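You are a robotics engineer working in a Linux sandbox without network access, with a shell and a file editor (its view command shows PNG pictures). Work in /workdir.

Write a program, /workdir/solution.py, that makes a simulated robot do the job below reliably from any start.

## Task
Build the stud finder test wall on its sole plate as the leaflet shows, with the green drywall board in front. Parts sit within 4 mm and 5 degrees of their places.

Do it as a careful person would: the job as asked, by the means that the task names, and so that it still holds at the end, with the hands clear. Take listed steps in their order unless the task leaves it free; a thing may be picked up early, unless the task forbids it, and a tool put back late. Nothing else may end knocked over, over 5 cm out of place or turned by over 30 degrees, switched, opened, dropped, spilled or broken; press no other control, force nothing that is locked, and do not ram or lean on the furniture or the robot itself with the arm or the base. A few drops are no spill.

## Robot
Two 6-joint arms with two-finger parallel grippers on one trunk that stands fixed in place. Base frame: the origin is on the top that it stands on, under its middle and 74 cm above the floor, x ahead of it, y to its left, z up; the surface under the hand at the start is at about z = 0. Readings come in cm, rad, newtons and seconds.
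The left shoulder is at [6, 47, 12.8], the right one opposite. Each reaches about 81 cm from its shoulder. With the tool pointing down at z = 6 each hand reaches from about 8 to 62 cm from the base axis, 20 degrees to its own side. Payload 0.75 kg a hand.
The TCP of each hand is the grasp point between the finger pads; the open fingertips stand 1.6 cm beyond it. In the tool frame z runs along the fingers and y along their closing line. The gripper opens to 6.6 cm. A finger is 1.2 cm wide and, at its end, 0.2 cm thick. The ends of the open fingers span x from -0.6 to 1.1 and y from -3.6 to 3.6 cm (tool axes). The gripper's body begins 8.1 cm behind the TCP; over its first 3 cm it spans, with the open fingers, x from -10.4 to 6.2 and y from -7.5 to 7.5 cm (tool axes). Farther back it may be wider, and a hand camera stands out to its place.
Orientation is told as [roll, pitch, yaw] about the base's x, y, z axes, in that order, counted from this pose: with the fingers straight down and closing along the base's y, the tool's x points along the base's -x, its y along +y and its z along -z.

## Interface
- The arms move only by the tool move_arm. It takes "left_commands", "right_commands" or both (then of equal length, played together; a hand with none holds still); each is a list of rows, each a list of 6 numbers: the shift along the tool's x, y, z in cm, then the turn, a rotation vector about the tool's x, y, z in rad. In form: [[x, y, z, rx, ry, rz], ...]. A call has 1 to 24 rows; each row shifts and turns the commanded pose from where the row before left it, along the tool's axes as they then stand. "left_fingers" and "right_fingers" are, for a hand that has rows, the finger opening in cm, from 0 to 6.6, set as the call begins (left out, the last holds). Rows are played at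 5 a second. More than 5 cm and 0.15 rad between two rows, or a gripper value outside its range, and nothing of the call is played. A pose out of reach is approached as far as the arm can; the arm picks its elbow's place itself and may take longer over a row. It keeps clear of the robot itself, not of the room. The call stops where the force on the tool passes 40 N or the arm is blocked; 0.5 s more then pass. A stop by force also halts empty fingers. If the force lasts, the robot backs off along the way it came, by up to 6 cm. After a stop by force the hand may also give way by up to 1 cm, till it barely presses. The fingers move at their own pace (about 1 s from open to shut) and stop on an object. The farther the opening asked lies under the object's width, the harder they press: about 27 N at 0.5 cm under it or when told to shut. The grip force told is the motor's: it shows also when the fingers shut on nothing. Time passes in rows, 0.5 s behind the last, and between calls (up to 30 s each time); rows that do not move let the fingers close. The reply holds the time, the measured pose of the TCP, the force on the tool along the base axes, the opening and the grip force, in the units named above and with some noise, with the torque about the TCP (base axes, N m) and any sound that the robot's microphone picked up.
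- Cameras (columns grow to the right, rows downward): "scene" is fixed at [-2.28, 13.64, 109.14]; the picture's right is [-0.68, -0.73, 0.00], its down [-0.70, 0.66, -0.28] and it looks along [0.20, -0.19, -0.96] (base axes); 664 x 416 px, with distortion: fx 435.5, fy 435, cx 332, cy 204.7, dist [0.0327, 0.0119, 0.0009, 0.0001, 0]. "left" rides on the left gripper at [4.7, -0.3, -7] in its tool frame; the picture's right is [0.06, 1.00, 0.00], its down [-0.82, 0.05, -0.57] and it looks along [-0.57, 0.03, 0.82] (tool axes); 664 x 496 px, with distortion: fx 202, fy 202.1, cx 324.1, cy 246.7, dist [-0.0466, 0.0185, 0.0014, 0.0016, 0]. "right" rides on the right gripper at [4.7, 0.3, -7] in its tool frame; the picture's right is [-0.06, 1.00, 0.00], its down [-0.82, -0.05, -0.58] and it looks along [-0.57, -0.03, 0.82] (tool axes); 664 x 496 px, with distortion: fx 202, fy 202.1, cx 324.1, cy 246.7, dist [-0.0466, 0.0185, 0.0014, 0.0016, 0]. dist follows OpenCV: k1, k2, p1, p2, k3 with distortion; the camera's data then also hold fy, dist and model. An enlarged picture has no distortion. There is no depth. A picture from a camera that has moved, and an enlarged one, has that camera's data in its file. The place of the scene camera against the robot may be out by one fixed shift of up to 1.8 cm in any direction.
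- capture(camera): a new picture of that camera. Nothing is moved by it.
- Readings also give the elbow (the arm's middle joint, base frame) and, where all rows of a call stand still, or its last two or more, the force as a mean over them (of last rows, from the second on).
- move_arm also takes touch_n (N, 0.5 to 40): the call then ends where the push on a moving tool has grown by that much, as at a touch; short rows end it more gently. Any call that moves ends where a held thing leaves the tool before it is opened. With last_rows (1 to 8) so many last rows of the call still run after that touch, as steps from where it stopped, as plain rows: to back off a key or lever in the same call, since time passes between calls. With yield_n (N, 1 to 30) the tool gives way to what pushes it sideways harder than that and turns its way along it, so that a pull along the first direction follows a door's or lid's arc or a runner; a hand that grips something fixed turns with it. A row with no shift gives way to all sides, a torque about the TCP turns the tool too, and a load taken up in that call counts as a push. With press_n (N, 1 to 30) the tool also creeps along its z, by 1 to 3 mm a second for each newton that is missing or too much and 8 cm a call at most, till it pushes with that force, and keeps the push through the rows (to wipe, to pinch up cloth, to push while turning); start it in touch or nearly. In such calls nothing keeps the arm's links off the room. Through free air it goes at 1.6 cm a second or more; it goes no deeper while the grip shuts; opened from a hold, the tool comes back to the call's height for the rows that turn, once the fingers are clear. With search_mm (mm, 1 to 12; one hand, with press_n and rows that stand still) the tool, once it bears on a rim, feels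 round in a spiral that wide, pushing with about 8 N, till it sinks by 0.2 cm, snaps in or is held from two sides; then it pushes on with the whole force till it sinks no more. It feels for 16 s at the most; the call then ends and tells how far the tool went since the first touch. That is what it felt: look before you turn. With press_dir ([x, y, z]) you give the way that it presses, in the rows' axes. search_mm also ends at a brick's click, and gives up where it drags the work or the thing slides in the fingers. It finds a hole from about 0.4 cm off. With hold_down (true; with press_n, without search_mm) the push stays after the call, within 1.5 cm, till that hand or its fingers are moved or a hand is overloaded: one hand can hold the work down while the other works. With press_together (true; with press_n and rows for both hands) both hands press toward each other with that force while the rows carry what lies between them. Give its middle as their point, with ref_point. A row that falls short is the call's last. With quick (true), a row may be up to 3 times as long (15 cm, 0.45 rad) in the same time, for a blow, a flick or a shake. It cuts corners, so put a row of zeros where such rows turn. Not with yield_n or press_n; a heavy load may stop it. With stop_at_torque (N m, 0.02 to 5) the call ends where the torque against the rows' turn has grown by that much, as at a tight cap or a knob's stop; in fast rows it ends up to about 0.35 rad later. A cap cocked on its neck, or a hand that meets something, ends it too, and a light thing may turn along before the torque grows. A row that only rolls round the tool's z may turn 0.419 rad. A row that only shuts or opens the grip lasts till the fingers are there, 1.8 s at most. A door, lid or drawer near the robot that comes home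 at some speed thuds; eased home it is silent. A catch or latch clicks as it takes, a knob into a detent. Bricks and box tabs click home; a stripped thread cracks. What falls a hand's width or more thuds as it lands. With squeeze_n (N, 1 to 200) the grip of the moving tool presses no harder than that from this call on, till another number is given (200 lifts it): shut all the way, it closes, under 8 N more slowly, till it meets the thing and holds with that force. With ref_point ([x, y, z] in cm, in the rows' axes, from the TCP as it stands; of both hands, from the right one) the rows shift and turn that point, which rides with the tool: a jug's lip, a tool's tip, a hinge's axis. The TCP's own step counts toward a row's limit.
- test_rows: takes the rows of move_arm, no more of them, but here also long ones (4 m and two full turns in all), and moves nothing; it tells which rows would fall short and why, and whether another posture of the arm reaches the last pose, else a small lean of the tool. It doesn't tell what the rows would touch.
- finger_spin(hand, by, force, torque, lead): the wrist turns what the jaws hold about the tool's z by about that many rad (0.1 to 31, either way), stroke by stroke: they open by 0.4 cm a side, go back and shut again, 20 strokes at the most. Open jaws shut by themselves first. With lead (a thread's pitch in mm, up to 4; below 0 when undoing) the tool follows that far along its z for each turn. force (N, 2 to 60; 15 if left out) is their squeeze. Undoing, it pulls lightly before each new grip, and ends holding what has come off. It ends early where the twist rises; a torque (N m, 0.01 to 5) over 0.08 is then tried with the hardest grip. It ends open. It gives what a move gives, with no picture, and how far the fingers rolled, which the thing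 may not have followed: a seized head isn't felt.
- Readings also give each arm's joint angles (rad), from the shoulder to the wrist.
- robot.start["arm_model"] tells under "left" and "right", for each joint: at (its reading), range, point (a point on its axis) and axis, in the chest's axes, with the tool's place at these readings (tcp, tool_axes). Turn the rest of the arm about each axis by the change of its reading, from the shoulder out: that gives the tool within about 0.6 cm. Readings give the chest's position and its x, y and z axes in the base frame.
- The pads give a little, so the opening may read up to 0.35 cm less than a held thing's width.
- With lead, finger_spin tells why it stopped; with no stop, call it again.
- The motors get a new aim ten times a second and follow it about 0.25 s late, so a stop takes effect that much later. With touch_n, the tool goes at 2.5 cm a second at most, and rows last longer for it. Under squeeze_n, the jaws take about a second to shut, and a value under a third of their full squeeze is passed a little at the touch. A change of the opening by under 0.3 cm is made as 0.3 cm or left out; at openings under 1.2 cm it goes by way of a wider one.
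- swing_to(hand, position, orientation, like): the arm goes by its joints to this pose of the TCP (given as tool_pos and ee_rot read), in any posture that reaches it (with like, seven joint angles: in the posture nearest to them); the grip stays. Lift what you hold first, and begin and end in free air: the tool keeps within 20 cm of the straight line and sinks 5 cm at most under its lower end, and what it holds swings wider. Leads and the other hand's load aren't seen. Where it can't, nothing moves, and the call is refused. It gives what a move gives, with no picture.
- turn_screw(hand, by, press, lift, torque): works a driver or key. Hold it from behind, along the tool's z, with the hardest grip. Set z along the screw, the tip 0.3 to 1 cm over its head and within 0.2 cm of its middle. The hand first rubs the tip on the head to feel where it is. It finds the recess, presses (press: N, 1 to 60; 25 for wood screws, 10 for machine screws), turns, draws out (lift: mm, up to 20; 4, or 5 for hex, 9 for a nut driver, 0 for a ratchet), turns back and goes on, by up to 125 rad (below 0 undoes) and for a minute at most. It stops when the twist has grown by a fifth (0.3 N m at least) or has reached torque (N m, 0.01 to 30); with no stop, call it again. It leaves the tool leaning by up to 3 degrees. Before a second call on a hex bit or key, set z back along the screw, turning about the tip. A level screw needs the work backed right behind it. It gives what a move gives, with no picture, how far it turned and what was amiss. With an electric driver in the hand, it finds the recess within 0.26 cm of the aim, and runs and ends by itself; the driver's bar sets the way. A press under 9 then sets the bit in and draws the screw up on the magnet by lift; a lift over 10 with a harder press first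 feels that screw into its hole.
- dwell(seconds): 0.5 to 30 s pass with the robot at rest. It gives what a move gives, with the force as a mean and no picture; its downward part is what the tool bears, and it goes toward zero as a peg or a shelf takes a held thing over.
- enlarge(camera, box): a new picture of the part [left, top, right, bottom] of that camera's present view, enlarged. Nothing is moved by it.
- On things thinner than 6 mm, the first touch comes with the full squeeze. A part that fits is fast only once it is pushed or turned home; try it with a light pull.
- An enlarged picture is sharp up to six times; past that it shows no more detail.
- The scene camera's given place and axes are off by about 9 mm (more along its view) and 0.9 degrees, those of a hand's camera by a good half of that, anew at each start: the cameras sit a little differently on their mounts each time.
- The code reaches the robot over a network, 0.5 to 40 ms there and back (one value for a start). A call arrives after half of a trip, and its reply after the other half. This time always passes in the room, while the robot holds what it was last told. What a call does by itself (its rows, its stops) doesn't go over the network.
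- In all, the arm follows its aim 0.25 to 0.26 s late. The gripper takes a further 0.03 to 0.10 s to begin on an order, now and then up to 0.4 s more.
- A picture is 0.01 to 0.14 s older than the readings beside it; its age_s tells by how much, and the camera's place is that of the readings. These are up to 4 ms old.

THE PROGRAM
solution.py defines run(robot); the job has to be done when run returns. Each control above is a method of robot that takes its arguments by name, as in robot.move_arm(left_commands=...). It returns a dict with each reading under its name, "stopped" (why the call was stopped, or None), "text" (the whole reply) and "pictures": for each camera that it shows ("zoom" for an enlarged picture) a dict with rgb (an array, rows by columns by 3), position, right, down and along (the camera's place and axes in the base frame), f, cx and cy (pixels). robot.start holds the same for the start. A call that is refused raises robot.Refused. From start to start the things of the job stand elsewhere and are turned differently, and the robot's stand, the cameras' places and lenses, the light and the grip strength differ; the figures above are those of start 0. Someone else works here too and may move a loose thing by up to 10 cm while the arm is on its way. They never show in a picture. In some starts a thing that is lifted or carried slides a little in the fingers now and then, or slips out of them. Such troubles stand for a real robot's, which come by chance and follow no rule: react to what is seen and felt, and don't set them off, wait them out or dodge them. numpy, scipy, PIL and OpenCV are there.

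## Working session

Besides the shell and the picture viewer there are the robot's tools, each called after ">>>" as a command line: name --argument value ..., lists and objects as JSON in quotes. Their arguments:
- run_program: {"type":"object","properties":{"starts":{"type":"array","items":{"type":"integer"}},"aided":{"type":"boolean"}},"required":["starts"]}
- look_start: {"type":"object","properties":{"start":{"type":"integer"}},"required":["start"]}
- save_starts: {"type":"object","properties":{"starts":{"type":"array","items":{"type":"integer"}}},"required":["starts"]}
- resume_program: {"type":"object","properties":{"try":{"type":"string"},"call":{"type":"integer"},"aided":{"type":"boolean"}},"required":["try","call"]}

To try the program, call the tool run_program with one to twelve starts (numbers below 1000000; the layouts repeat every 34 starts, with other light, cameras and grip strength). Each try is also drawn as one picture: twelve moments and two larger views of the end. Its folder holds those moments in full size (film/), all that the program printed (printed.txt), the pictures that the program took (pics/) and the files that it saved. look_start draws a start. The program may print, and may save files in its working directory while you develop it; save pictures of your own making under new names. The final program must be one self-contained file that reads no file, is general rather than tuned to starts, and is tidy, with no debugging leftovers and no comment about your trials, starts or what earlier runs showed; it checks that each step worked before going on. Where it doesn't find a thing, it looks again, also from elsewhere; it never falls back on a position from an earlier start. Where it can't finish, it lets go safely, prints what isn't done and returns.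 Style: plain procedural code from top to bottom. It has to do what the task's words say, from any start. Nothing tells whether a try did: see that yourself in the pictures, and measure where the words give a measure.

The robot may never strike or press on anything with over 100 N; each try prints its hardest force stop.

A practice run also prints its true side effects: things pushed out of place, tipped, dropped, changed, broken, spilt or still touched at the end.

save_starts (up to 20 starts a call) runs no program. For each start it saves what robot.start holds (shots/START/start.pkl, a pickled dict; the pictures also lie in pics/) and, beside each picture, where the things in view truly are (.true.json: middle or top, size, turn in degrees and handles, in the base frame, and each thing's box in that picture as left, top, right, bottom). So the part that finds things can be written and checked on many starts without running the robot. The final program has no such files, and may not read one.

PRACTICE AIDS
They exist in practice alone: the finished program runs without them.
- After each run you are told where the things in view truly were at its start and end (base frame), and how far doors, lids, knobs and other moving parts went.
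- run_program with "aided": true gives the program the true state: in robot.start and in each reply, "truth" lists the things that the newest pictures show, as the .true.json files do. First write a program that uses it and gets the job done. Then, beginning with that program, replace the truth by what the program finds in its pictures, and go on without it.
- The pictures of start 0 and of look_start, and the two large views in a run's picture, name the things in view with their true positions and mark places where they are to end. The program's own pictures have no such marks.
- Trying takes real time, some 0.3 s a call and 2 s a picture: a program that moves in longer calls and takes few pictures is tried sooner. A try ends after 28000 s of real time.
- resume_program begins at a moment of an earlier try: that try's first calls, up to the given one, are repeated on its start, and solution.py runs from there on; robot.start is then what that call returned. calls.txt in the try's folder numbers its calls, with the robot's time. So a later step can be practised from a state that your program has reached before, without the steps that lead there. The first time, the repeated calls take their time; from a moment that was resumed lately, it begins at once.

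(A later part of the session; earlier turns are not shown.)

```bash
cd /workdir && cat src/40_arms.py src/50_paths.py
```

```text
# ---------------------------------------------------------------- arms
# An arm is a dict with its joint readings "q" and the joints last commanded, "aim".  Its "errors"
# lead from the readings to the truth: a twist of the base, a lasting offset and a passing slack
# for each joint, and a twist of the tool.  They are estimated by a Kalman filter.

SLACK = np.array([0.25, 0.3, 0.3, 0.35, 0.35, 0.35]) * DEG


def new_arm(hand):
    spread = np.r_[1.8, 1.8, 0.3, np.array([0.3, 0.3, 2.0, 0.8, 0.8, 1.0, 3.0, 2.5, 2.5]) * DEG, SLACK,
                   0.15, 0.1, 0.2, np.full(3, 0.6 * DEG)]
    return dict(hand=hand, errors=np.zeros(24), cov=np.diag(spread ** 2), q=None, aim=None,
                play=np.zeros(6), in_step=False)


def links(hand, q):
    """Poses of the upper arm, the forearm and the tool at joint angles q."""
    upper = shift(*SHOULDERS[hand]) @ spin(2, q[..., 0]) @ spin(1, q[..., 1] + CROOK)
    fore = upper @ shift(0, 0, UPPER_ARM) @ spin(1, q[..., 2] - CROOK)
    wrist = fore @ shift(0, 0, FOREARM) @ spin(2, q[..., 3]) @ spin(1, q[..., 4])
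    return upper, fore, wrist @ spin(2, q[..., 5]) @ shift(0, 0, WRIST)


def solve(hand, T):
    """Joint angles, with the elbow up, that put the tool at T."""
    x, y, z = np.moveaxis(T[..., :3, 3] - WRIST * T[..., :3, 2] - SHOULDERS[hand], -1, 0)
    waist, reach = np.arctan2(y, x), np.sqrt(x * x + y * y + z * z)
    upper, fore = (np.arccos(z / reach) + sign * np.arccos(
        np.clip((a * a + reach ** 2 - b * b) / (2 * a * reach), -1, 1))
        for sign, a, b in ((-1, UPPER_ARM, FOREARM), (1, FOREARM, UPPER_ARM)))
    W = spin(1, -fore) @ spin(2, -waist) @ T
    return np.stack([waist, upper - CROOK, fore - upper + CROOK, np.arctan2(W[..., 1, 2], W[..., 0, 2]),
                     np.arccos(W[..., 2, 2].clip(-1, 1)), np.arctan2(W[..., 2, 1], -W[..., 2, 0])], -1)


def true_links(arm, q, errors=None):
    errors = arm["errors"] if errors is None else errors
    upper, fore, tool = links(arm["hand"], q + errors[6:12] + errors[12:18])
    base = twist(errors[:6])
    return base @ upper, base @ fore, base @ tool @ twist(errors[18:])


def tool_of(arm):
    return true_links(arm, arm["q"])[2]


def joints_for(arm, T):
    """The readings at which the tool truly is at T; not a number where it cannot get there."""
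    errors = arm["errors"]
    true = solve(arm["hand"], inverse(twist(errors[:6])) @ T @ inverse(twist(errors[18:])))
    q = true - errors[6:12] - errors[12:18]
    within = ((q > LOWEST) & (q < HIGHEST)).all(-1) & (true[..., 2] > LOWEST[2])
    return np.where(within[..., None], q, np.nan)


def droop(q):
    """How far the arm's weight pulls each joint past its aim."""
    upper, fore = np.sin(q[..., 1] + CROOK), np.sin(q[..., 1] + q[..., 2])
    none = 0 * upper
    return np.stack([none, 0.8 * upper + 0.65 * fore, 0.6 * fore, none, none, none], -1) * DEG


def take_reading(arm, q):
    """Note new readings; the further the joints went, the less of their old slack is left."""
    if arm["q"] is not None:
        kept = np.exp(-np.abs(q - arm["q"]).sum() / 1.2)
        arm["errors"][12:18] *= kept
        arm["cov"][12:18] *= kept
        arm["cov"][:, 12:18] *= kept
        arm["cov"][12:18, 12:18] += np.diag((1 - kept ** 2) * SLACK ** 2)
    arm["q"] = q


def sensitivity(arm, q):
    """How the tool's true pose at q changes with each of the arm's errors."""
    back = inverse(true_links(arm, q)[2])
    return np.array([untwist(back @ true_links(arm, q, arm["errors"] + 1e-5 * e)[2]) / 1e-5
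                     for e in np.eye(24)]).T


def expect(arm, view):
    """Give a view the pose at which the arm's errors put it, and that pose's covariance."""
    view["slopes"] = sensitivity(arm, view["q"])
    view["T"] = view["prior"] = true_links(arm, view["q"])[2]
    view["cov"] = view["slopes"] @ arm["cov"] @ view["slopes"].T
    view["cov"] += np.diag(np.square([0.01] * 3 + [0.03 * DEG] * 3))


def learn(arm, view):
    """Correct the arm's errors by what the fit of a view has shown."""
    gain = arm["cov"] @ view["slopes"].T @ np.linalg.inv(view["cov"])
    arm["errors"] += gain @ untwist(inverse(view["prior"]) @ view["T"])
    arm["cov"] -= gain @ (view["cov"] - view["fitted"]) @ gain.T
    arm["cov"] = (arm["cov"] + arm["cov"].T) / 2
    arm["cov"][12:18, 12:18] += np.eye(6) * (0.06 * DEG) ** 2
    for _ in range(2):
        arm["errors"] += gain @ untwist(inverse(true_links(arm, view["q"])[2]) @ view["T"])


def arm_solids(arm, q=None, opening=None):
    upper, fore, tool = true_links(arm, arm["q"] if q is None else q)
    return [solid(upper, (-8, 3, -4.5, 4.5, -3, UPPER_ARM + 3)),
            solid(fore, (-3.3, 3.3, -3.5, 3.5, -3, FOREARM + 2)),
            hand_solid(tool, arm["opening"] if opening is None else opening)]


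# ---------------------------------------------------------------- moving
# The world is a dict with the "robot", its "arms" and the "things" that have been found.

def read_tool(reply, hand):
    rotation = Rotation.from_euler("xyz", reply[hand + "_ee_rot"]).as_matrix()
    return pose(rotation, reply[hand + "_tool_pos"]) @ DOWN


def note(world, reply):
    for hand, arm in world["arms"].items():
        take_reading(arm, solve(hand, read_tool(reply, hand)))
        arm["opening"] = reply[hand + "_opening"]
    for thing in world["things"].values():
        if thing.get("hand"):
            thing["T"] = tool_of(world["arms"][thing["hand"]]) @ thing["grip"]


def play(world, hand, aims, opening=None, **options):
    """Send the hand through a list of joint aims."""
    arm = world["arms"][hand]
    poses = links(hand, np.vstack([arm["aim"], aims]))[2]
    rows = [untwist(inverse(a) @ b).tolist() for a, b in zip(poses, poses[1:])]
    if opening is not None:
        options[hand + "_fingers"] = float(opening)
    lag = arm["aim"] - arm["q"]
    for first in range(0, len(rows), 24):
        reply = world["robot"].move_arm(**{hand + "_commands": rows[first:first + 24]}, **options)
        note(world, reply)
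        if reply["stopped"]:
            arm.update(aim=arm["q"] - droop(arm["q"]), play=np.zeros(6), in_step=False)
            raise Trouble(f"the {hand} arm was stopped: {reply['stopped']}")
    arm["aim"] = np.array(aims[-1])
    arm["play"] = np.clip(arm["play"] + arm["aim"] - arm["q"] - lag, -FRICTION, FRICTION)


def rest(world, hand, rows=1, opening=None, **options):
    play(world, hand, [world["arms"][hand]["aim"]] * rows, opening, **options)


def swing(world, hand, q):
    """Go by the joints to a pose nearby, which sets the command afresh."""
    T = links(hand, q)[2]
    angles = Rotation.from_matrix((T @ DOWN)[:3, :3]).as_euler("xyz")
    reply = world["robot"].swing_to(hand=hand, position=T[:3, 3].tolist(), orientation=angles.tolist())
    note(world, reply)
    world["arms"][hand].update(aim=q, play=np.zeros(6), in_step=not reply["stopped"])


def pace(hand, path, step):
    """Aims along a path of joint angles, about step cm apart, that start and stop gently."""
    places = links(hand, path)[2][:, :3, 3]
    lengths = np.maximum(np.linalg.norm(np.diff(places, axis=0), axis=1),
                         32 * np.abs(np.diff(path, axis=0)).sum(1) / 1.4)
    along = np.r_[0, np.cumsum(lengths + 1e-9)]
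    count = int(along[-1] / step + 1.9 * min(1, along[-1] / step)) + 1
    speed = np.minimum(np.minimum(np.arange(count), np.arange(count)[::-1]) + 1, 3)
    marks = along[-1] * np.cumsum(speed) / speed.sum()
    return np.stack([np.interp(marks, along, joint) for joint in path.T], 1)


def between(A, B, count):
    """Poses on the straight way from A to B."""
    move = untwist(inverse(A) @ B)
    return np.array([A @ twist(move * share) for share in np.linspace(0, 1, count)])


def glide(world, hand, T, step=1.0, push=0.8 * DEG):
    """Move the tool straight to T.  Each joint is first taken through its dead band, and none is
    aimed further than push beyond that, so that whatever is in the way is only pressed lightly."""
    arm = world["arms"][hand]
    path = joints_for(arm, between(tool_of(arm), T, 8))
    path[0] = arm["q"]
    if np.isnan(path).any():
        raise Trouble(f"the {hand} arm cannot reach")
    way = path[-1] - arm["q"]
    lead = np.where(abs(way) > 0.1 * DEG, np.sign(way) * FRICTION - arm["play"], 0)
    most = FRICTION + push
    lead = np.clip(arm["aim"] + lead - arm["q"] + droop(arm["q"]), -most, most)
    aims = pace(hand, path, step)
    aims = aims - droop(aims) + lead
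    play(world, hand, np.vstack([aims, aims[-1]]))


def miss(arm, T, points):
    """How far points that ride with the tool are from where T puts them: sideways and in height."""
    error = apply(tool_of(arm), points) - apply(T, points)
    return np.linalg.norm(error[:, :2], axis=1).max(), abs(error[:, 2]).max()


def settle(world, hand, T, sideways, height, points=(PAD,), tries=5, step=1.5):
    """Glide to T, and correct till the tool is that near; the demand eases with each try."""
    for attempt in range(tries):
        off = miss(world["arms"][hand], T, points)
        if off[0] < sideways * (1 + attempt / tries) and off[1] < height * (1 + attempt / tries):
            return
        glide(world, hand, T, step)


# ---------------------------------------------------------------- paths

def surface(boxes, spacing):
    """Points on the faces of boxes."""
    points = []
    for middle, half in boxes:
        marks = [np.linspace(-1, 1, int(np.ceil(2 * abs(h) / spacing)) + 1) for h in half]
        lattice = np.array(list(itertools.product(*marks)))
        points.append(middle + lattice[(abs(lattice) == 1).any(1)] * half)
    return np.vstack(points)


def room(world):
    """The table, and apart from it the robot's stands and a wall at either side of the bench."""
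    sole = world["things"].get("sole plate")
    left, right = (side * max(ELBOW_ROOM, BENCH + side * sole["T"][1, 3] if sole else 0)
                   for side in (1, -1))
    return [solid(np.eye(4), (-99, 99, -99, 99, -99, 0)),
            solid(np.eye(4), (-99, 99, left, 199, 0, 99), (-99, 99, -199, right, 0, 99),
                  (-6, 6, -6, 6, 0, 7), (-16, 3, -3, 3, 0, 60), (-25, 3, -10, 10, 50, 80),
                  (-12, 16, 37, 57, 0, 2.5), (-12, 16, -57, -37, 0, 2.5),
                  (-8, 11.5, 41.5, 52.5, 0, 16), (-8, 11.5, -52.5, -41.5, 0, 16))]


def obstacles(world, hand, without=(), more=()):
    """Boxes for the room, the other arm, and the things that this hand does not hold."""
    things = [thing for name, thing in world["things"].items()
              if name not in without and thing.get("hand") != hand]
    return solids(things + room(world) + arm_solids(world["arms"][OTHER[hand]]) + list(more))


def outline_of_hand(world, hand, opening):
    """Points on the hand and on what it holds, in the tool frame."""
    points = [surface(hand_solid(None, opening)["shape"]["boxes"], 2.4)]
    points += [apply(thing["grip"], surface(thing["shape"]["boxes"], 2.0))
               for thing in world["things"].values() if thing.get("hand") == hand]
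    return np.vstack(points)


def distances(boxes, points):
    """The distance of each point from the nearest of the boxes; below zero within one."""
    middle = (points.min(0) + points.max(0)) / 2
    away = np.linalg.norm(np.maximum(abs(apply(boxes[0], middle[None])) - boxes[1], 0), axis=-1)[:, 0]
    near = away <= max(away.min(), np.linalg.norm(points - middle, axis=1).max() + 9)
    outside = abs(apply(boxes[0][near], points)) - boxes[1][near]
    return (np.linalg.norm(np.maximum(outside, 0), axis=-1) + np.minimum(outside.max(-1), 0)).min(0)


def clearance(arm, q, points, boxes):
    """The gap between the boxes and the arm with the points on its hand, at readings q."""
    upper, fore, tool = true_links(arm, q)
    bones = np.vstack([apply(upper, [(-2, 0, z) for z in (16, 21, 26, 31)]),
                       apply(fore, [(0, 0, z) for z in range(4, 31, 4)])])
    return min(distances(boxes, apply(tool, points)).min(), distances(boxes, bones).min() - 4)


def bearings(hand, T):
    """A tool pose as azimuth, radius and height about the shoulder, then yaw, lean and tilt."""
    x, y = T[:2, 3] - SHOULDERS[hand][:2]
    yaw, pitch, tilt = Rotation.from_matrix((T @ DOWN)[:3, :3]).as_euler("ZYX")
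    azimuth = np.arctan2(y, x)
    return np.array([azimuth, np.hypot(x, y), T[2, 3], wrap(yaw - azimuth), -pitch, tilt])


def from_bearings(hand, u):
    azimuth, radius, height, yaw, lean, tilt = np.moveaxis(np.asarray(u, float), -1, 0)
    T = spin(2, azimuth + yaw) @ spin(1, -lean) @ spin(0, tilt) @ DOWN
    T[..., :3, 3] = np.stack([radius * np.cos(azimuth), radius * np.sin(azimuth), height], -1)
    T[..., :2, 3] += SHOULDERS[hand][:2]
    return T


def span(a, b):
    return np.linalg.norm((b - a) * (45, 1, 1, 12, 15, 15), axis=-1)


def route(world, hand, goal, opening, gap):
    """Legs of joint angles that take the tool to a goal which has at least that gap around it."""
    arm = world["arms"][hand]
    boxes, points = obstacles(world, hand), outline_of_hand(world, hand, opening)
    ends = np.array([bearings(hand, tool_of(arm)), bearings(hand, goal)])
    end_joints = [arm["q"], joints_for(arm, goal)]
    if np.isnan(end_joints[1]).any():
        raise Trouble(f"the {hand} arm cannot reach")
    end_gaps = np.array([clearance(arm, q, points, boxes) for q in end_joints])
    if end_gaps[1] < gap:
        raise Trouble(f"no room for the {hand} arm")

    def leg(a, b, margin):
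        """The joints from a to b, if the gaps on the way keep to the margin or widen towards it."""
        u = np.linspace(a, b, int(span(a, b) / 2) + 3)
        path = joints_for(arm, from_bearings(hand, u))
        path[span(u, ends[0]) < 1e-6] = arm["q"]
        if np.isnan(path[[0, -1]]).any():
            return None
        if not (abs(np.diff(path, axis=0)) < 0.3).all():
            path = np.linspace(path[0], path[-1], len(u))
        needed = np.minimum(margin, (end_gaps - 0.25 + 0.07 * margin * span(u[:, None], ends)).min(1))
        order = np.argsort(np.arange(len(u)) * 0.618 % 1)
        return path if all(clearance(arm, path[i], points, boxes) >= needed[i] for i in order) else None

    random = np.random.default_rng(0)
    for margin in (4.0, 2.5, 1.2):
        direct = leg(*ends, margin)
        if direct is not None:
            return [direct]
        vias = []
        for end, far in (ends, ends[::-1]):
            tries = end + random.uniform((-0.35, -18, -2, -0.3, 0, 0), (0.35, 4, 24, 0.3, 0, 0), (70, 6))
            tries[::2] = end + (tries[::2] - end) * (0.1, 0.6, 1, 0, 0, 0)
            tries = sorted(tries, key=lambda via: span(end, via) + span(via, far))
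            vias.append([end] + [via for via in tries if leg(end, via, margin) is not None][:24])
        ways = [[ends[0], a, b, ends[1]] for a, b in itertools.product(*vias)]
        for way in sorted(ways, key=lambda way: span(np.array(way[1:]), np.array(way[:-1])).sum()):
            if leg(way[1], way[2], margin) is not None:
                legs = [leg(a, b, margin) for a, b in zip(way, way[1:]) if span(a, b) > 1e-6]
                if all(path is not None for path in legs):
                    return legs
    raise Trouble(f"no free way for the {hand} arm")


def travel(world, hand, goal, opening=None, gap=-0.5):
    arm = world["arms"][hand]
    legs = route(world, hand, goal, max(arm["opening"], opening or 0), gap)
    if not arm["in_step"]:
        swing(world, hand, arm["q"] - droop(arm["q"]))
    for path in legs:
        aims = pace(hand, np.vstack([arm["aim"], path[1:] - droop(path[1:])]), 3.6)
        play(world, hand, np.vstack([aims] + [aims[-1]] * 2 * (path is legs[-1])), opening)


def station(hand, inward, radius, height, lean):
    """A pose with the hand turned inward, by that many degrees, from straight ahead."""
    return from_bearings(hand, (-SIDE[hand] * inward * DEG, radius, height, 0, lean * DEG, 0))


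def park(world, hand):
    travel(world, hand, station(hand, 22, 20, 34, 3), WIDE_OPEN)
```

```bash
cd /workdir && cat src/60_seeing.py src/70_planning.py
```

```text
# ---------------------------------------------------------------- finding things

def camera_pose(picture):
    left, _, right = np.linalg.svd(np.stack([picture[k] for k in ("right", "down", "along")], 1))
    return pose(left @ right, picture["position"])


def calibrate_mount(arm, start):
    """Find where the hand's camera sits against the fingers, which it always has in view."""
    hand, picture = arm["hand"], start["pictures"][arm["hand"]]
    arm["told mount"] = inverse(read_tool(start, hand)) @ camera_pose(picture)
    view = new_view(picture, hand, np.eye(4), 1e-10 * np.eye(6), arm["told mount"])
    shape = fingers_shape(arm["opening"])
    poses = grid([np.eye(4)], ticks(1.4, 0.2), ticks(1.4, 0.2), ticks(1.8, 0.2))
    fingers = dict(shape=shape, hand=hand, grip=poses[scores([view], shape, poses, 3).argmax()])
    fit([view], {"fingers": fingers}, {"fingers": [0.5] * 3 + [0.4 * DEG] * 3}, (8, 5, 3, 2))
    arm.update(mount=inverse(fingers["grip"]) @ arm["told mount"], picture=picture)


def view_from(arm, picture):
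    view = new_view(picture, arm["hand"], None, None, arm["mount"])
    view["q"] = solve(arm["hand"], camera_pose(picture) @ inverse(arm["told mount"]))
    mask_fingers(view, arm["opening"])
    expect(arm, view)
    return view


def look(world, hand):
    return view_from(world["arms"][hand], world["robot"].capture(camera=hand)["pictures"][hand])


def look_closely(world, hand, points):
    """An enlarged view of the part of the picture that holds the points."""
    arm = world["arms"][hand]
    whole = view_from(arm, arm["picture"])
    whole["T"] = tool_of(arm)
    size = np.array(whole["depth"].shape[::-1])
    pixels = pixel_of(whole, points).clip(0, size)
    half = size * np.clip((np.ptp(pixels, axis=0) / size).max() + 0.05, 1 / 4, 1) / 2
    middle = np.clip((pixels.min(0) + pixels.max(0)) / 2, half, size - half)
    box = np.int32(np.r_[middle - half, middle + half]).tolist()
    return view_from(arm, world["robot"].enlarge(camera=hand, box=box)["pictures"]["zoom"])


def agreement(thing):
    """The share of a thing's edge samples that the last fit matched."""
    return thing["matched"] / (thing["seen"] + 6)


def upright(thing):
    return thing["T"][2, 2] > np.cos(15 * DEG)


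def resting_spread(thing):
    """How far off a rough guess at a loose thing may be, in its own frame."""
    kind = thing["shape"]["kind"]
    up = abs(thing["T"][2, :3]) > 0.7
    spread = np.r_[np.where(up, 0.03, 1.5), np.where(up, 10 * DEG, 1e-4)]
    if upright(thing) and kind in ("pipe", "board"):
        spread[3:5] = 4 * DEG, 4 * DEG if kind == "pipe" else 0.2 * DEG
    return spread


def sole_in(view, xs, ys, yaws):
    """Search one view for the sole plate."""
    shape = sole_shape()
    poses = grid([flat(0, 0, 0, yaw) for yaw in yaws], xs, ys)
    trials = []
    for i in np.argsort(-scores([view], shape, poses, 3, 60))[:4]:
        sole, copy = dict(shape=shape, T=poses[i]), dict(view)
        fit([copy], {"sole": sole}, {"sole": [9, 9, 1e-3, 1e-4, 1e-4, 0.5]}, (8, 5, 3, 2))
        trials.append(dict(sole, relative=inverse(sole["T"]) @ copy["T"]))
    best = max(trials, key=lambda sole: sole["matched"])
    return best if best["matched"] > 130 and agreement(best) > 0.7 else None


def find_sole(world, views):
    """Settle where the sole plate is, and let it correct the arms and their views."""
    sightings = [None] * len(views)
    for i in list(range(len(views))) * 2:
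        found = [sole["T"] for sole in sightings if sole]
        if found and not sightings[i]:
            x, y = found[0][:2, 3]
            sightings[i] = sole_in(views[i], x + ticks(9, 0.8), y + ticks(9, 0.8),
                                   yaw_of(found[0]) + ticks(15 * DEG, 5 * DEG))
        elif not found:
            sightings[i] = sole_in(views[i], np.arange(12, 50, 0.9), ticks(35, 0.9),
                                   ticks(48 * DEG, 6 * DEG) - 90 * DEG)
    means = [np.mean([sole["T"] for sole, view in zip(sightings, views)
                      if sole and view["hand"] == hand] or np.nan, axis=0) for hand in HANDS]
    if any(np.isnan(mean).any() for mean in means):
        return False
    mean = np.mean(means, axis=0)
    sole = world["things"]["sole plate"] = dict(shape=sole_shape(), T=flat(*mean[:3, 3], yaw_of(mean)))
    now = {hand: arm["q"] for hand, arm in world["arms"].items()}
    for view, sighting in sorted(zip(views, sightings), key=lambda pair: not pair[1]):
        arm = world["arms"][view["hand"]]
        take_reading(arm, view["q"])
        expect(arm, view)
        if sighting:
            view["T"] = sole["T"] @ sighting["relative"]
            fit([view], {"sole plate": sole}, {}, (3, 2))
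            learn(arm, view)
            view["prior"], view["cov"] = view["T"], view["fitted"]
    for hand, arm in world["arms"].items():
        take_reading(arm, now[hand])
    return True


def stances(shape, fallen):
    """The ways in which a thing may rest, turned all round, with its middle on the z axis."""
    kind, (middle, half) = shape["kind"], shape["boxes"][0]
    if fallen:
        ways = {"stud": [(spin(1, 90 * DEG), half[0], 180, 10), (spin(0, 90 * DEG), half[1], 180, 10)],
                "pipe": [(spin(1, 90 * DEG), half[0], 90, 6)],
                "board": [(spin(0, 90 * DEG), half[1], 180, 6)]}.get(kind, [])
    else:
        ways = {"stud": [(np.eye(4), half[2], 90, 15)],
                "plate": [(np.eye(4), half[2], 180, 6)],
                "pipe": [(spin(1, tilt * DEG), half[2] + 0.6, 180, step)
                         for tilt, step in ((0, 360), (4, 60), (8, 36))],
                "board": [(spin(0, tilt * DEG), half[2] + 0.8, 90, 6) for tilt in (-7, 0, 7)],
                "leaflet": [(np.eye(4), half[2], 48, 4)]}[kind]
    return [flat(0, 0, height, (yaw - 90) * DEG) @ T @ shift(*np.negative(middle))
            for T, height, reach, step in ways for yaw in np.arange(-reach, reach, step)]


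def middle_of(thing):
    return apply(thing["T"], thing["shape"]["boxes"][0][0])


def sketch(shape, height, fallen):
    """What shows of a thing however it is turned: its colour, and the sides of a slim one."""
    kind, none = shape["kind"], (0, 0, 0)
    core, edges = [(0, 0, height * share) for share in (0.6, 0.9, 1.2, 1.5, 1.8)], np.zeros((0, 14))
    if kind == "plate":
        core = rectangle(0, 0, 1.8, 2.8, 2.8)
    elif kind == "leaflet":
        core = rectangle(0, 0, 13, 4, 20)
    elif kind != "board" and not fallen:
        radius = shape["boxes"][0][1][1]
        edges = np.vstack([line(core[0], core[-1], none, none, 1.5, 0, r) for r in (-radius, radius)])
    return dict(colour=shape["colour"], edges=edges, skin=np.c_[core, np.zeros_like(core)])


def evidence(views, thing):
    """How strongly the views bear out a thing that has been fitted to them."""
    each = [scores([view], thing["shape"], thing["T"][None], 1.5)[0] for view in views]
    return (np.maximum(each, -0.1).sum() + max(each)) * (max(each) > 0.13 and agreement(thing) > 0.42)


def search(world, name, views, around=None, fallen=False):
    """Look for a thing in views: within reach of the arms, or around where it was."""
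    shape = kit()[name]
    turned = stances(shape, fallen)
    others = [thing for key, thing in world["things"].items() if name not in key]
    views = [behind(view, [thing for thing in others if thing["shape"].get("kind") != "leaflet"])
             for view in views]
    if not turned:
        return None
    xs, ys = np.arange(-12, 66, 0.7), ticks(72, 0.7)
    if shape["kind"] == "leaflet":
        xs, ys = np.arange(30, 70, 1.6), ticks(50, 1.6)
    elif around is not None:
        xs, ys = around[0] + ticks(13, 0.7), around[1] + ticks(13, 0.7)
    height = apply(turned[0], shape["boxes"][0][0])[2]
    spots = grid([np.eye(4)], xs, ys)
    spots = spots[distances(solids(others), spots[:, :3, 3] + (0, 0, height + 0.5)) > 0.3]
    spots = spots[np.argsort(-scores(views, sketch(shape, height, fallen), spots, 4))]
    poses = (spots[:min(1500, 30000 // len(turned)), None] @ np.array(turned)).reshape(-1, 4, 4)
    score = scores(views, shape, poses, 2.5, 50)
    middles, trials = apply(poses, [shape["boxes"][0][0]])[:, 0], []
    for _ in range(3):
        best = score.argmax()
        score[np.linalg.norm(middles - middles[best], axis=1) < 3] = -np.inf
        pivot = shift(*middles[best])
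        turns = [pivot @ spin(2, yaw * DEG) @ inverse(pivot) @ poses[best] for yaw in (-6, -2, 0, 2, 6)]
        near = grid(turns, ticks(0.7, 0.3), ticks(0.7, 0.3))
        thing = dict(shape=shape, T=near[scores(views, shape, near, 1.5).argmax()])
        fit([dict(view) for view in views], {name: thing}, {name: resting_spread(thing)}, (4, 3, 2), others)
        trials.append((evidence(views, thing), thing))
    score, thing = max(trials, key=lambda trial: trial[0])
    return thing if score > 0.6 else None


def remember(world, name, thing):
    """Note where a loose thing is, and the block or stand that holds it upright."""
    things, kind = world["things"], thing["shape"]["kind"]
    things[name] = thing
    if kind in ("pipe", "board") and upright(thing) and distance_from_wall(world, thing) > 0:
        length, width = (3.2, 3.2) if kind == "pipe" else (8.3, 2.8)
        things[name + " holder"] = solid(flat(*thing["T"][:2, 3], 0, yaw_of(thing["T"])),
                                         (-length, length, -width, width, 0, 3))


def distance_from_wall(world, thing):
    """How far a thing's middle is beside the sole plate."""
    sole = world["things"]["sole plate"]
    return (abs(apply(inverse(sole["T"]), middle_of(thing))) - sole["shape"]["boxes"][0][1])[:2].max()


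def tour(world, stations):
    """Views of the table from both hands."""
    views = []
    for hand in HANDS:
        for place in stations:
            try:
                travel(world, hand, station(hand, *place), WIDE_OPEN, gap=1.3)
            except Trouble:
                continue
            views.append(look(world, hand))
        park(world, hand)
    return views


def take_stock(world):
    """Look over the table, from more places if need be, till every loose thing is found."""
    things, views = world["things"], []
    last = {name: things.pop(name) for name in kit() if name in things and not things[name].get("seated")}
    for stations in ROUNDS:
        views += tour(world, stations)
        if "sole plate" not in things and not find_sole(world, views):
            continue
        for afresh, name in itertools.product((False, True), kit()):
            if name in things or not (afresh or name in last):
                continue
            if afresh:
                around = middle_of(last[name]) if name in last else None
                thing = (name in last and search(world, name, views, around)
                         or search(world, name, views)
                         or name in last and search(world, name, views, around, fallen=True)
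                         or search(world, name, views, fallen=True))
            else:
                thing = dict(shape=last[name]["shape"], T=last[name]["T"])
                fit([dict(view) for view in views], {name: thing}, {name: resting_spread(thing)},
                    (4, 3, 2), things.values())
                thing = evidence(views, thing) > 0.9 and thing
            if thing and name != "leaflet":
                fit(views, {name: thing}, {name: resting_spread(thing)}, (4, 3, 2), things.values())
                for view in views:
                    view["prior"], view["cov"] = view["T"], view["fitted"]
            if thing:
                remember(world, name, thing)
        if all(name in things for name in kit()):
            return
# ---------------------------------------------------------------- planning
# A hold is the tool's pose in a part's frame.  A spot is a pose at which the part rests, with the
# heights above it between which the hand has to work.

def holds(kind):
    """The ways to take a part between the pads, each with a cost; leaning adds to the reach."""
    height, offsets, step = {"stud": (9.8, [0], 90), "pipe": (13.8, [0], 15),
                             "plate": (1.15, [-3, 0, 3], 180), "board": (12.2, [-3, 0, 3], 180)}[kind]
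    ways = list(itertools.product(offsets, range(0, 360, step), (-12, 0, 10, 20, 28, 36, 44, 52, 62, 72)))
    poses = [flat(offset, 0, height, yaw * DEG) @ spin(1, -lean * DEG) @ DOWN @ shift(*-PAD)
             for offset, yaw, lean in ways]
    return np.array(poses), np.array([abs(offset) / 5 + (lean / 42) ** 2 for offset, _, lean in ways])


def width_in(shape, hold):
    half = shape["boxes"][0][1]
    return 2 * half[int(abs(hold[1, 1]) > 0.7)]


def strain(arm, T):
    """A cost for tool poses that grows near the joints' limits; infinite out of reach."""
    q = joints_for(arm, T)
    room = np.minimum(q - LOWEST, HIGHEST - q)
    cost = 2 * np.exp(-room / 0.1).sum(-1) + 0.2 * q[..., 3] ** 2 + 0.03 * q[..., 5] ** 2
    return np.where(room.min(-1) > 0.04, cost + np.exp((0.6 - q[..., 2]) / 0.25), np.inf)


def crowding(arm, T, points, boxes):
    """A cost for a tool pose that grows as the hand nears the boxes."""
    q, tips = joints_for(arm, T), points[:, 2] > -2.6
    gaps = clearance(arm, q, points[tips], boxes), clearance(arm, q, points[~tips], boxes)
    if gaps[0] < -0.7 or gaps[1] < -0.3:
        return np.inf
    return max(0, 0.9 - gaps[0]) ** 2 + 0.5 * max(0, 2.0 - gaps[1]) ** 3


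def seats(world, name):
    """Where a part is to sit in the wall: every pose that will do."""
    things = world["things"]
    sole, kind = things["sole plate"]["T"], things[name]["shape"]["kind"]
    seat = sole @ shift(*world["places"][name])
    if kind == "pipe":
        hole = apply(things["top plate"]["T"], (world["places"][name][0], 0, 0.9))
        seat = seat @ pose(turn(*np.cross((0, 0, 1), unit(apply(inverse(seat), hole)))))
    yaws = {"stud": (0, 180), "pipe": range(0, 360, 15)}.get(kind, (0,))
    return [seat @ spin(2, yaw * DEG) for yaw in yaws]


def relays(world, name):
    """Free places on the table where a part can be set down to be taken anew."""
    shape = world["things"][name]["shape"]
    if shape["kind"] not in ("stud", "plate"):
        return []
    yaws = np.arange(0, 360, 20) if shape["kind"] == "plate" else np.arange(0, 180, 30)
    poses = grid([flat(0, 0, 0, yaw * DEG) for yaw in yaws], np.arange(12, 46, 3), ticks(40, 4))
    points = apply(poses, surface(shape["boxes"][:1], 4) * (1, 1, 0) + (0, 0, 1.5))
    boxes = solids([thing for key, thing in world["things"].items() if key != name] + [room(world)[1]])
    gaps = distances(boxes, points.reshape(-1, 3)).reshape(len(poses), -1).min(1)
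    return list(poses[gaps > (3.5 if shape["kind"] == "stud" else 2.0)])


def choose(world, name):
    """The hand, the hold and the spot for a part's next move: to its seat, or else to a relay."""
    thing = world["things"][name]
    shape, kind = thing["shape"], thing["shape"]["kind"]
    poses, costs = holds(kind)
    ends = seats(world, name)
    spots = np.array([thing["T"]] + ends + relays(world, name))
    low, high = np.zeros(len(spots)), np.full(len(spots), 6.0)
    low[1:1 + len(ends)], high[1:1 + len(ends)] = RELEASE[kind], GATES[kind][0] + 2.5
    ways = list(itertools.product(HANDS, poses))
    table = np.vstack([sum(strain(world["arms"][hand], grid([np.eye(4)], [0], [0], heights)
                                  @ spots @ poses[:, None]) for heights in (low, high)) / 2
                       + costs[:, None] / 2 for hand in HANDS])
    checked, scenes = np.zeros(table.shape, bool), {}
    while True:
        first = table[:, :1] + table
        second = table + table[:, 1:1 + len(ends)].min(1, keepdims=True)
        total = first.min(0) + second.min(0) + 2.0
        total[0], total[1:1 + len(ends)] = np.inf, first.min(0)[1:1 + len(ends)]
        spot = total.argmin()
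        if np.isinf(total[spot]):
            raise Trouble(f"no way to bring the {name} to its place")
        way, then = first[:, spot].argmin(), second[:, spot].argmin()
        steps = [(way, 0), (way, spot)]
        if spot > len(ends):
            steps += [(then, spot), (then, 1 + table[then, 1:1 + len(ends)].argmin())]
        if all(checked[step] for step in steps):
            return (*ways[way], spots[spot], spot <= len(ends))
        for i, j in [step for step in steps if not checked[step]]:
            hand, hold = ways[i]
            key = hand, min(WIDE_OPEN, width_in(shape, hold) + (1.0 if 0 < j <= len(ends) else 2.6))
            if key not in scenes:
                scenes[key] = outline_of_hand(world, *key), obstacles(world, hand, [name])
            points, boxes = scenes[key]
            tool = raised(spots[j], low[j]) @ hold
            table[i, j] += crowding(world["arms"][hand], tool, points, boxes)
            if distances(solids([dict(thing, T=inverse(hold))]), points[points[:, 2] < -4.1]).min() < 0.7:
                table[i] = np.inf
            checked[i, j] = True


def foot_of(shape):
    """The corners of a part's underside."""
    half = shape["boxes"][0][1]
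    return rectangle(0, 0, 0, 2 * half[0], 2 * half[1])


def wall_of(world, name=None):
    """What stands of the wall, and one more thing."""
    return {key: thing for key, thing in world["things"].items()
            if key in (name, "sole plate") or thing.get("seated")}


def insight(view, thing, wall, blockers):
    """How much a view would tell about a thing's pose against the wall, as an inverse covariance."""
    known = []
    for group in ([thing], wall):
        rows = []
        for member in group:
            others = [other for other in wall + [thing] if other is not member] + blockers
            _, X, along = edges_in_view(view, member, others)
            slope = np.c_[-along[:, 1], along[:, 0]] / X[:, 2:]
            T = inverse(thing["T"]) @ camera_of(view)
            gradient = np.c_[slope, -(slope * X[:, :2]).sum(1) / X[:, 2]] @ T[:3, :3].T
            rows.append(np.c_[gradient, np.cross(apply(T, X), gradient)])
        known.append(np.vstack(rows).T @ np.vstack(rows) * 150 ** 2 + 1e-3 * np.eye(6))
    return known[0] @ np.linalg.solve(known[0] + known[1], known[1])


def vantages(world, hand, name, T):
    """Poses, best first, from which the free hand sees how a part at T stands to the wall."""
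    arm, holder = world["arms"][hand], world["arms"][OTHER[hand]]
    thing, wall = dict(world["things"][name], T=T), list(wall_of(world).values())
    wall = [member for member in wall if member is not world["things"][name]]
    blockers = [other for key, other in world["things"].items() if key not in wall_of(world, name)]
    known, solid_arm = np.diag(1 / np.square([0.3] * 3 + [2 * DEG] * 3)), []
    if thing.get("hand"):
        view = dict(view_from(holder, holder["picture"]), T=T @ inverse(thing["grip"]))
        known = known + insight(view, thing, wall, blockers)
        solid_arm = arm_solids(holder, joints_for(holder, view["T"]))
    work = T[:3, 3] + (0, 0, 2)
    toward = np.arctan2(*(SHOULDERS[hand] - work)[1::-1])
    poses = []
    for azimuth, elevation, distance, below in itertools.product(
            toward + ticks(80 * DEG, 16 * DEG), (22, 34, 48), (25, 32, 41), (12, 35, 55)):
        facing = spin(2, azimuth + np.pi) @ spin(1, (elevation - 90) * DEG) @ DOWN
        eye = work - distance * facing[:3, 2]
        poses.append(shift(*eye) @ facing @ spin(1, below * DEG) @ shift(*-arm["mount"][:3, 3]))
    poses = np.array(poses)
    costs = strain(arm, poses) / 2 + np.linalg.norm(poses[:, :3, 3] - tool_of(arm)[:3, 3], axis=1) / 150
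    view, points = view_from(arm, arm["picture"]), outline_of_hand(world, hand, WIDE_OPEN)
    boxes = obstacles(world, hand, more=solid_arm + [thing])
    levers = np.array([np.c_[np.eye(3), np.cross(np.eye(3), p).T][:2] for p in foot_of(thing["shape"])])
    for i in np.flatnonzero(costs < 2.5):
        if poses[i, 2, 3] < 9 or clearance(arm, joints_for(arm, poses[i]), points, boxes) < 4.5:
            costs[i] = np.inf
            continue
        cov = np.linalg.inv(known + insight(dict(view, T=poses[i]), thing, wall, blockers + solid_arm))
        costs[i] += np.log(np.trace(levers @ cov @ np.swapaxes(levers, 1, 2), axis1=1, axis2=2).max()) - 9
    return poses[np.argsort(costs)[:np.sum(costs < 0)]]
```

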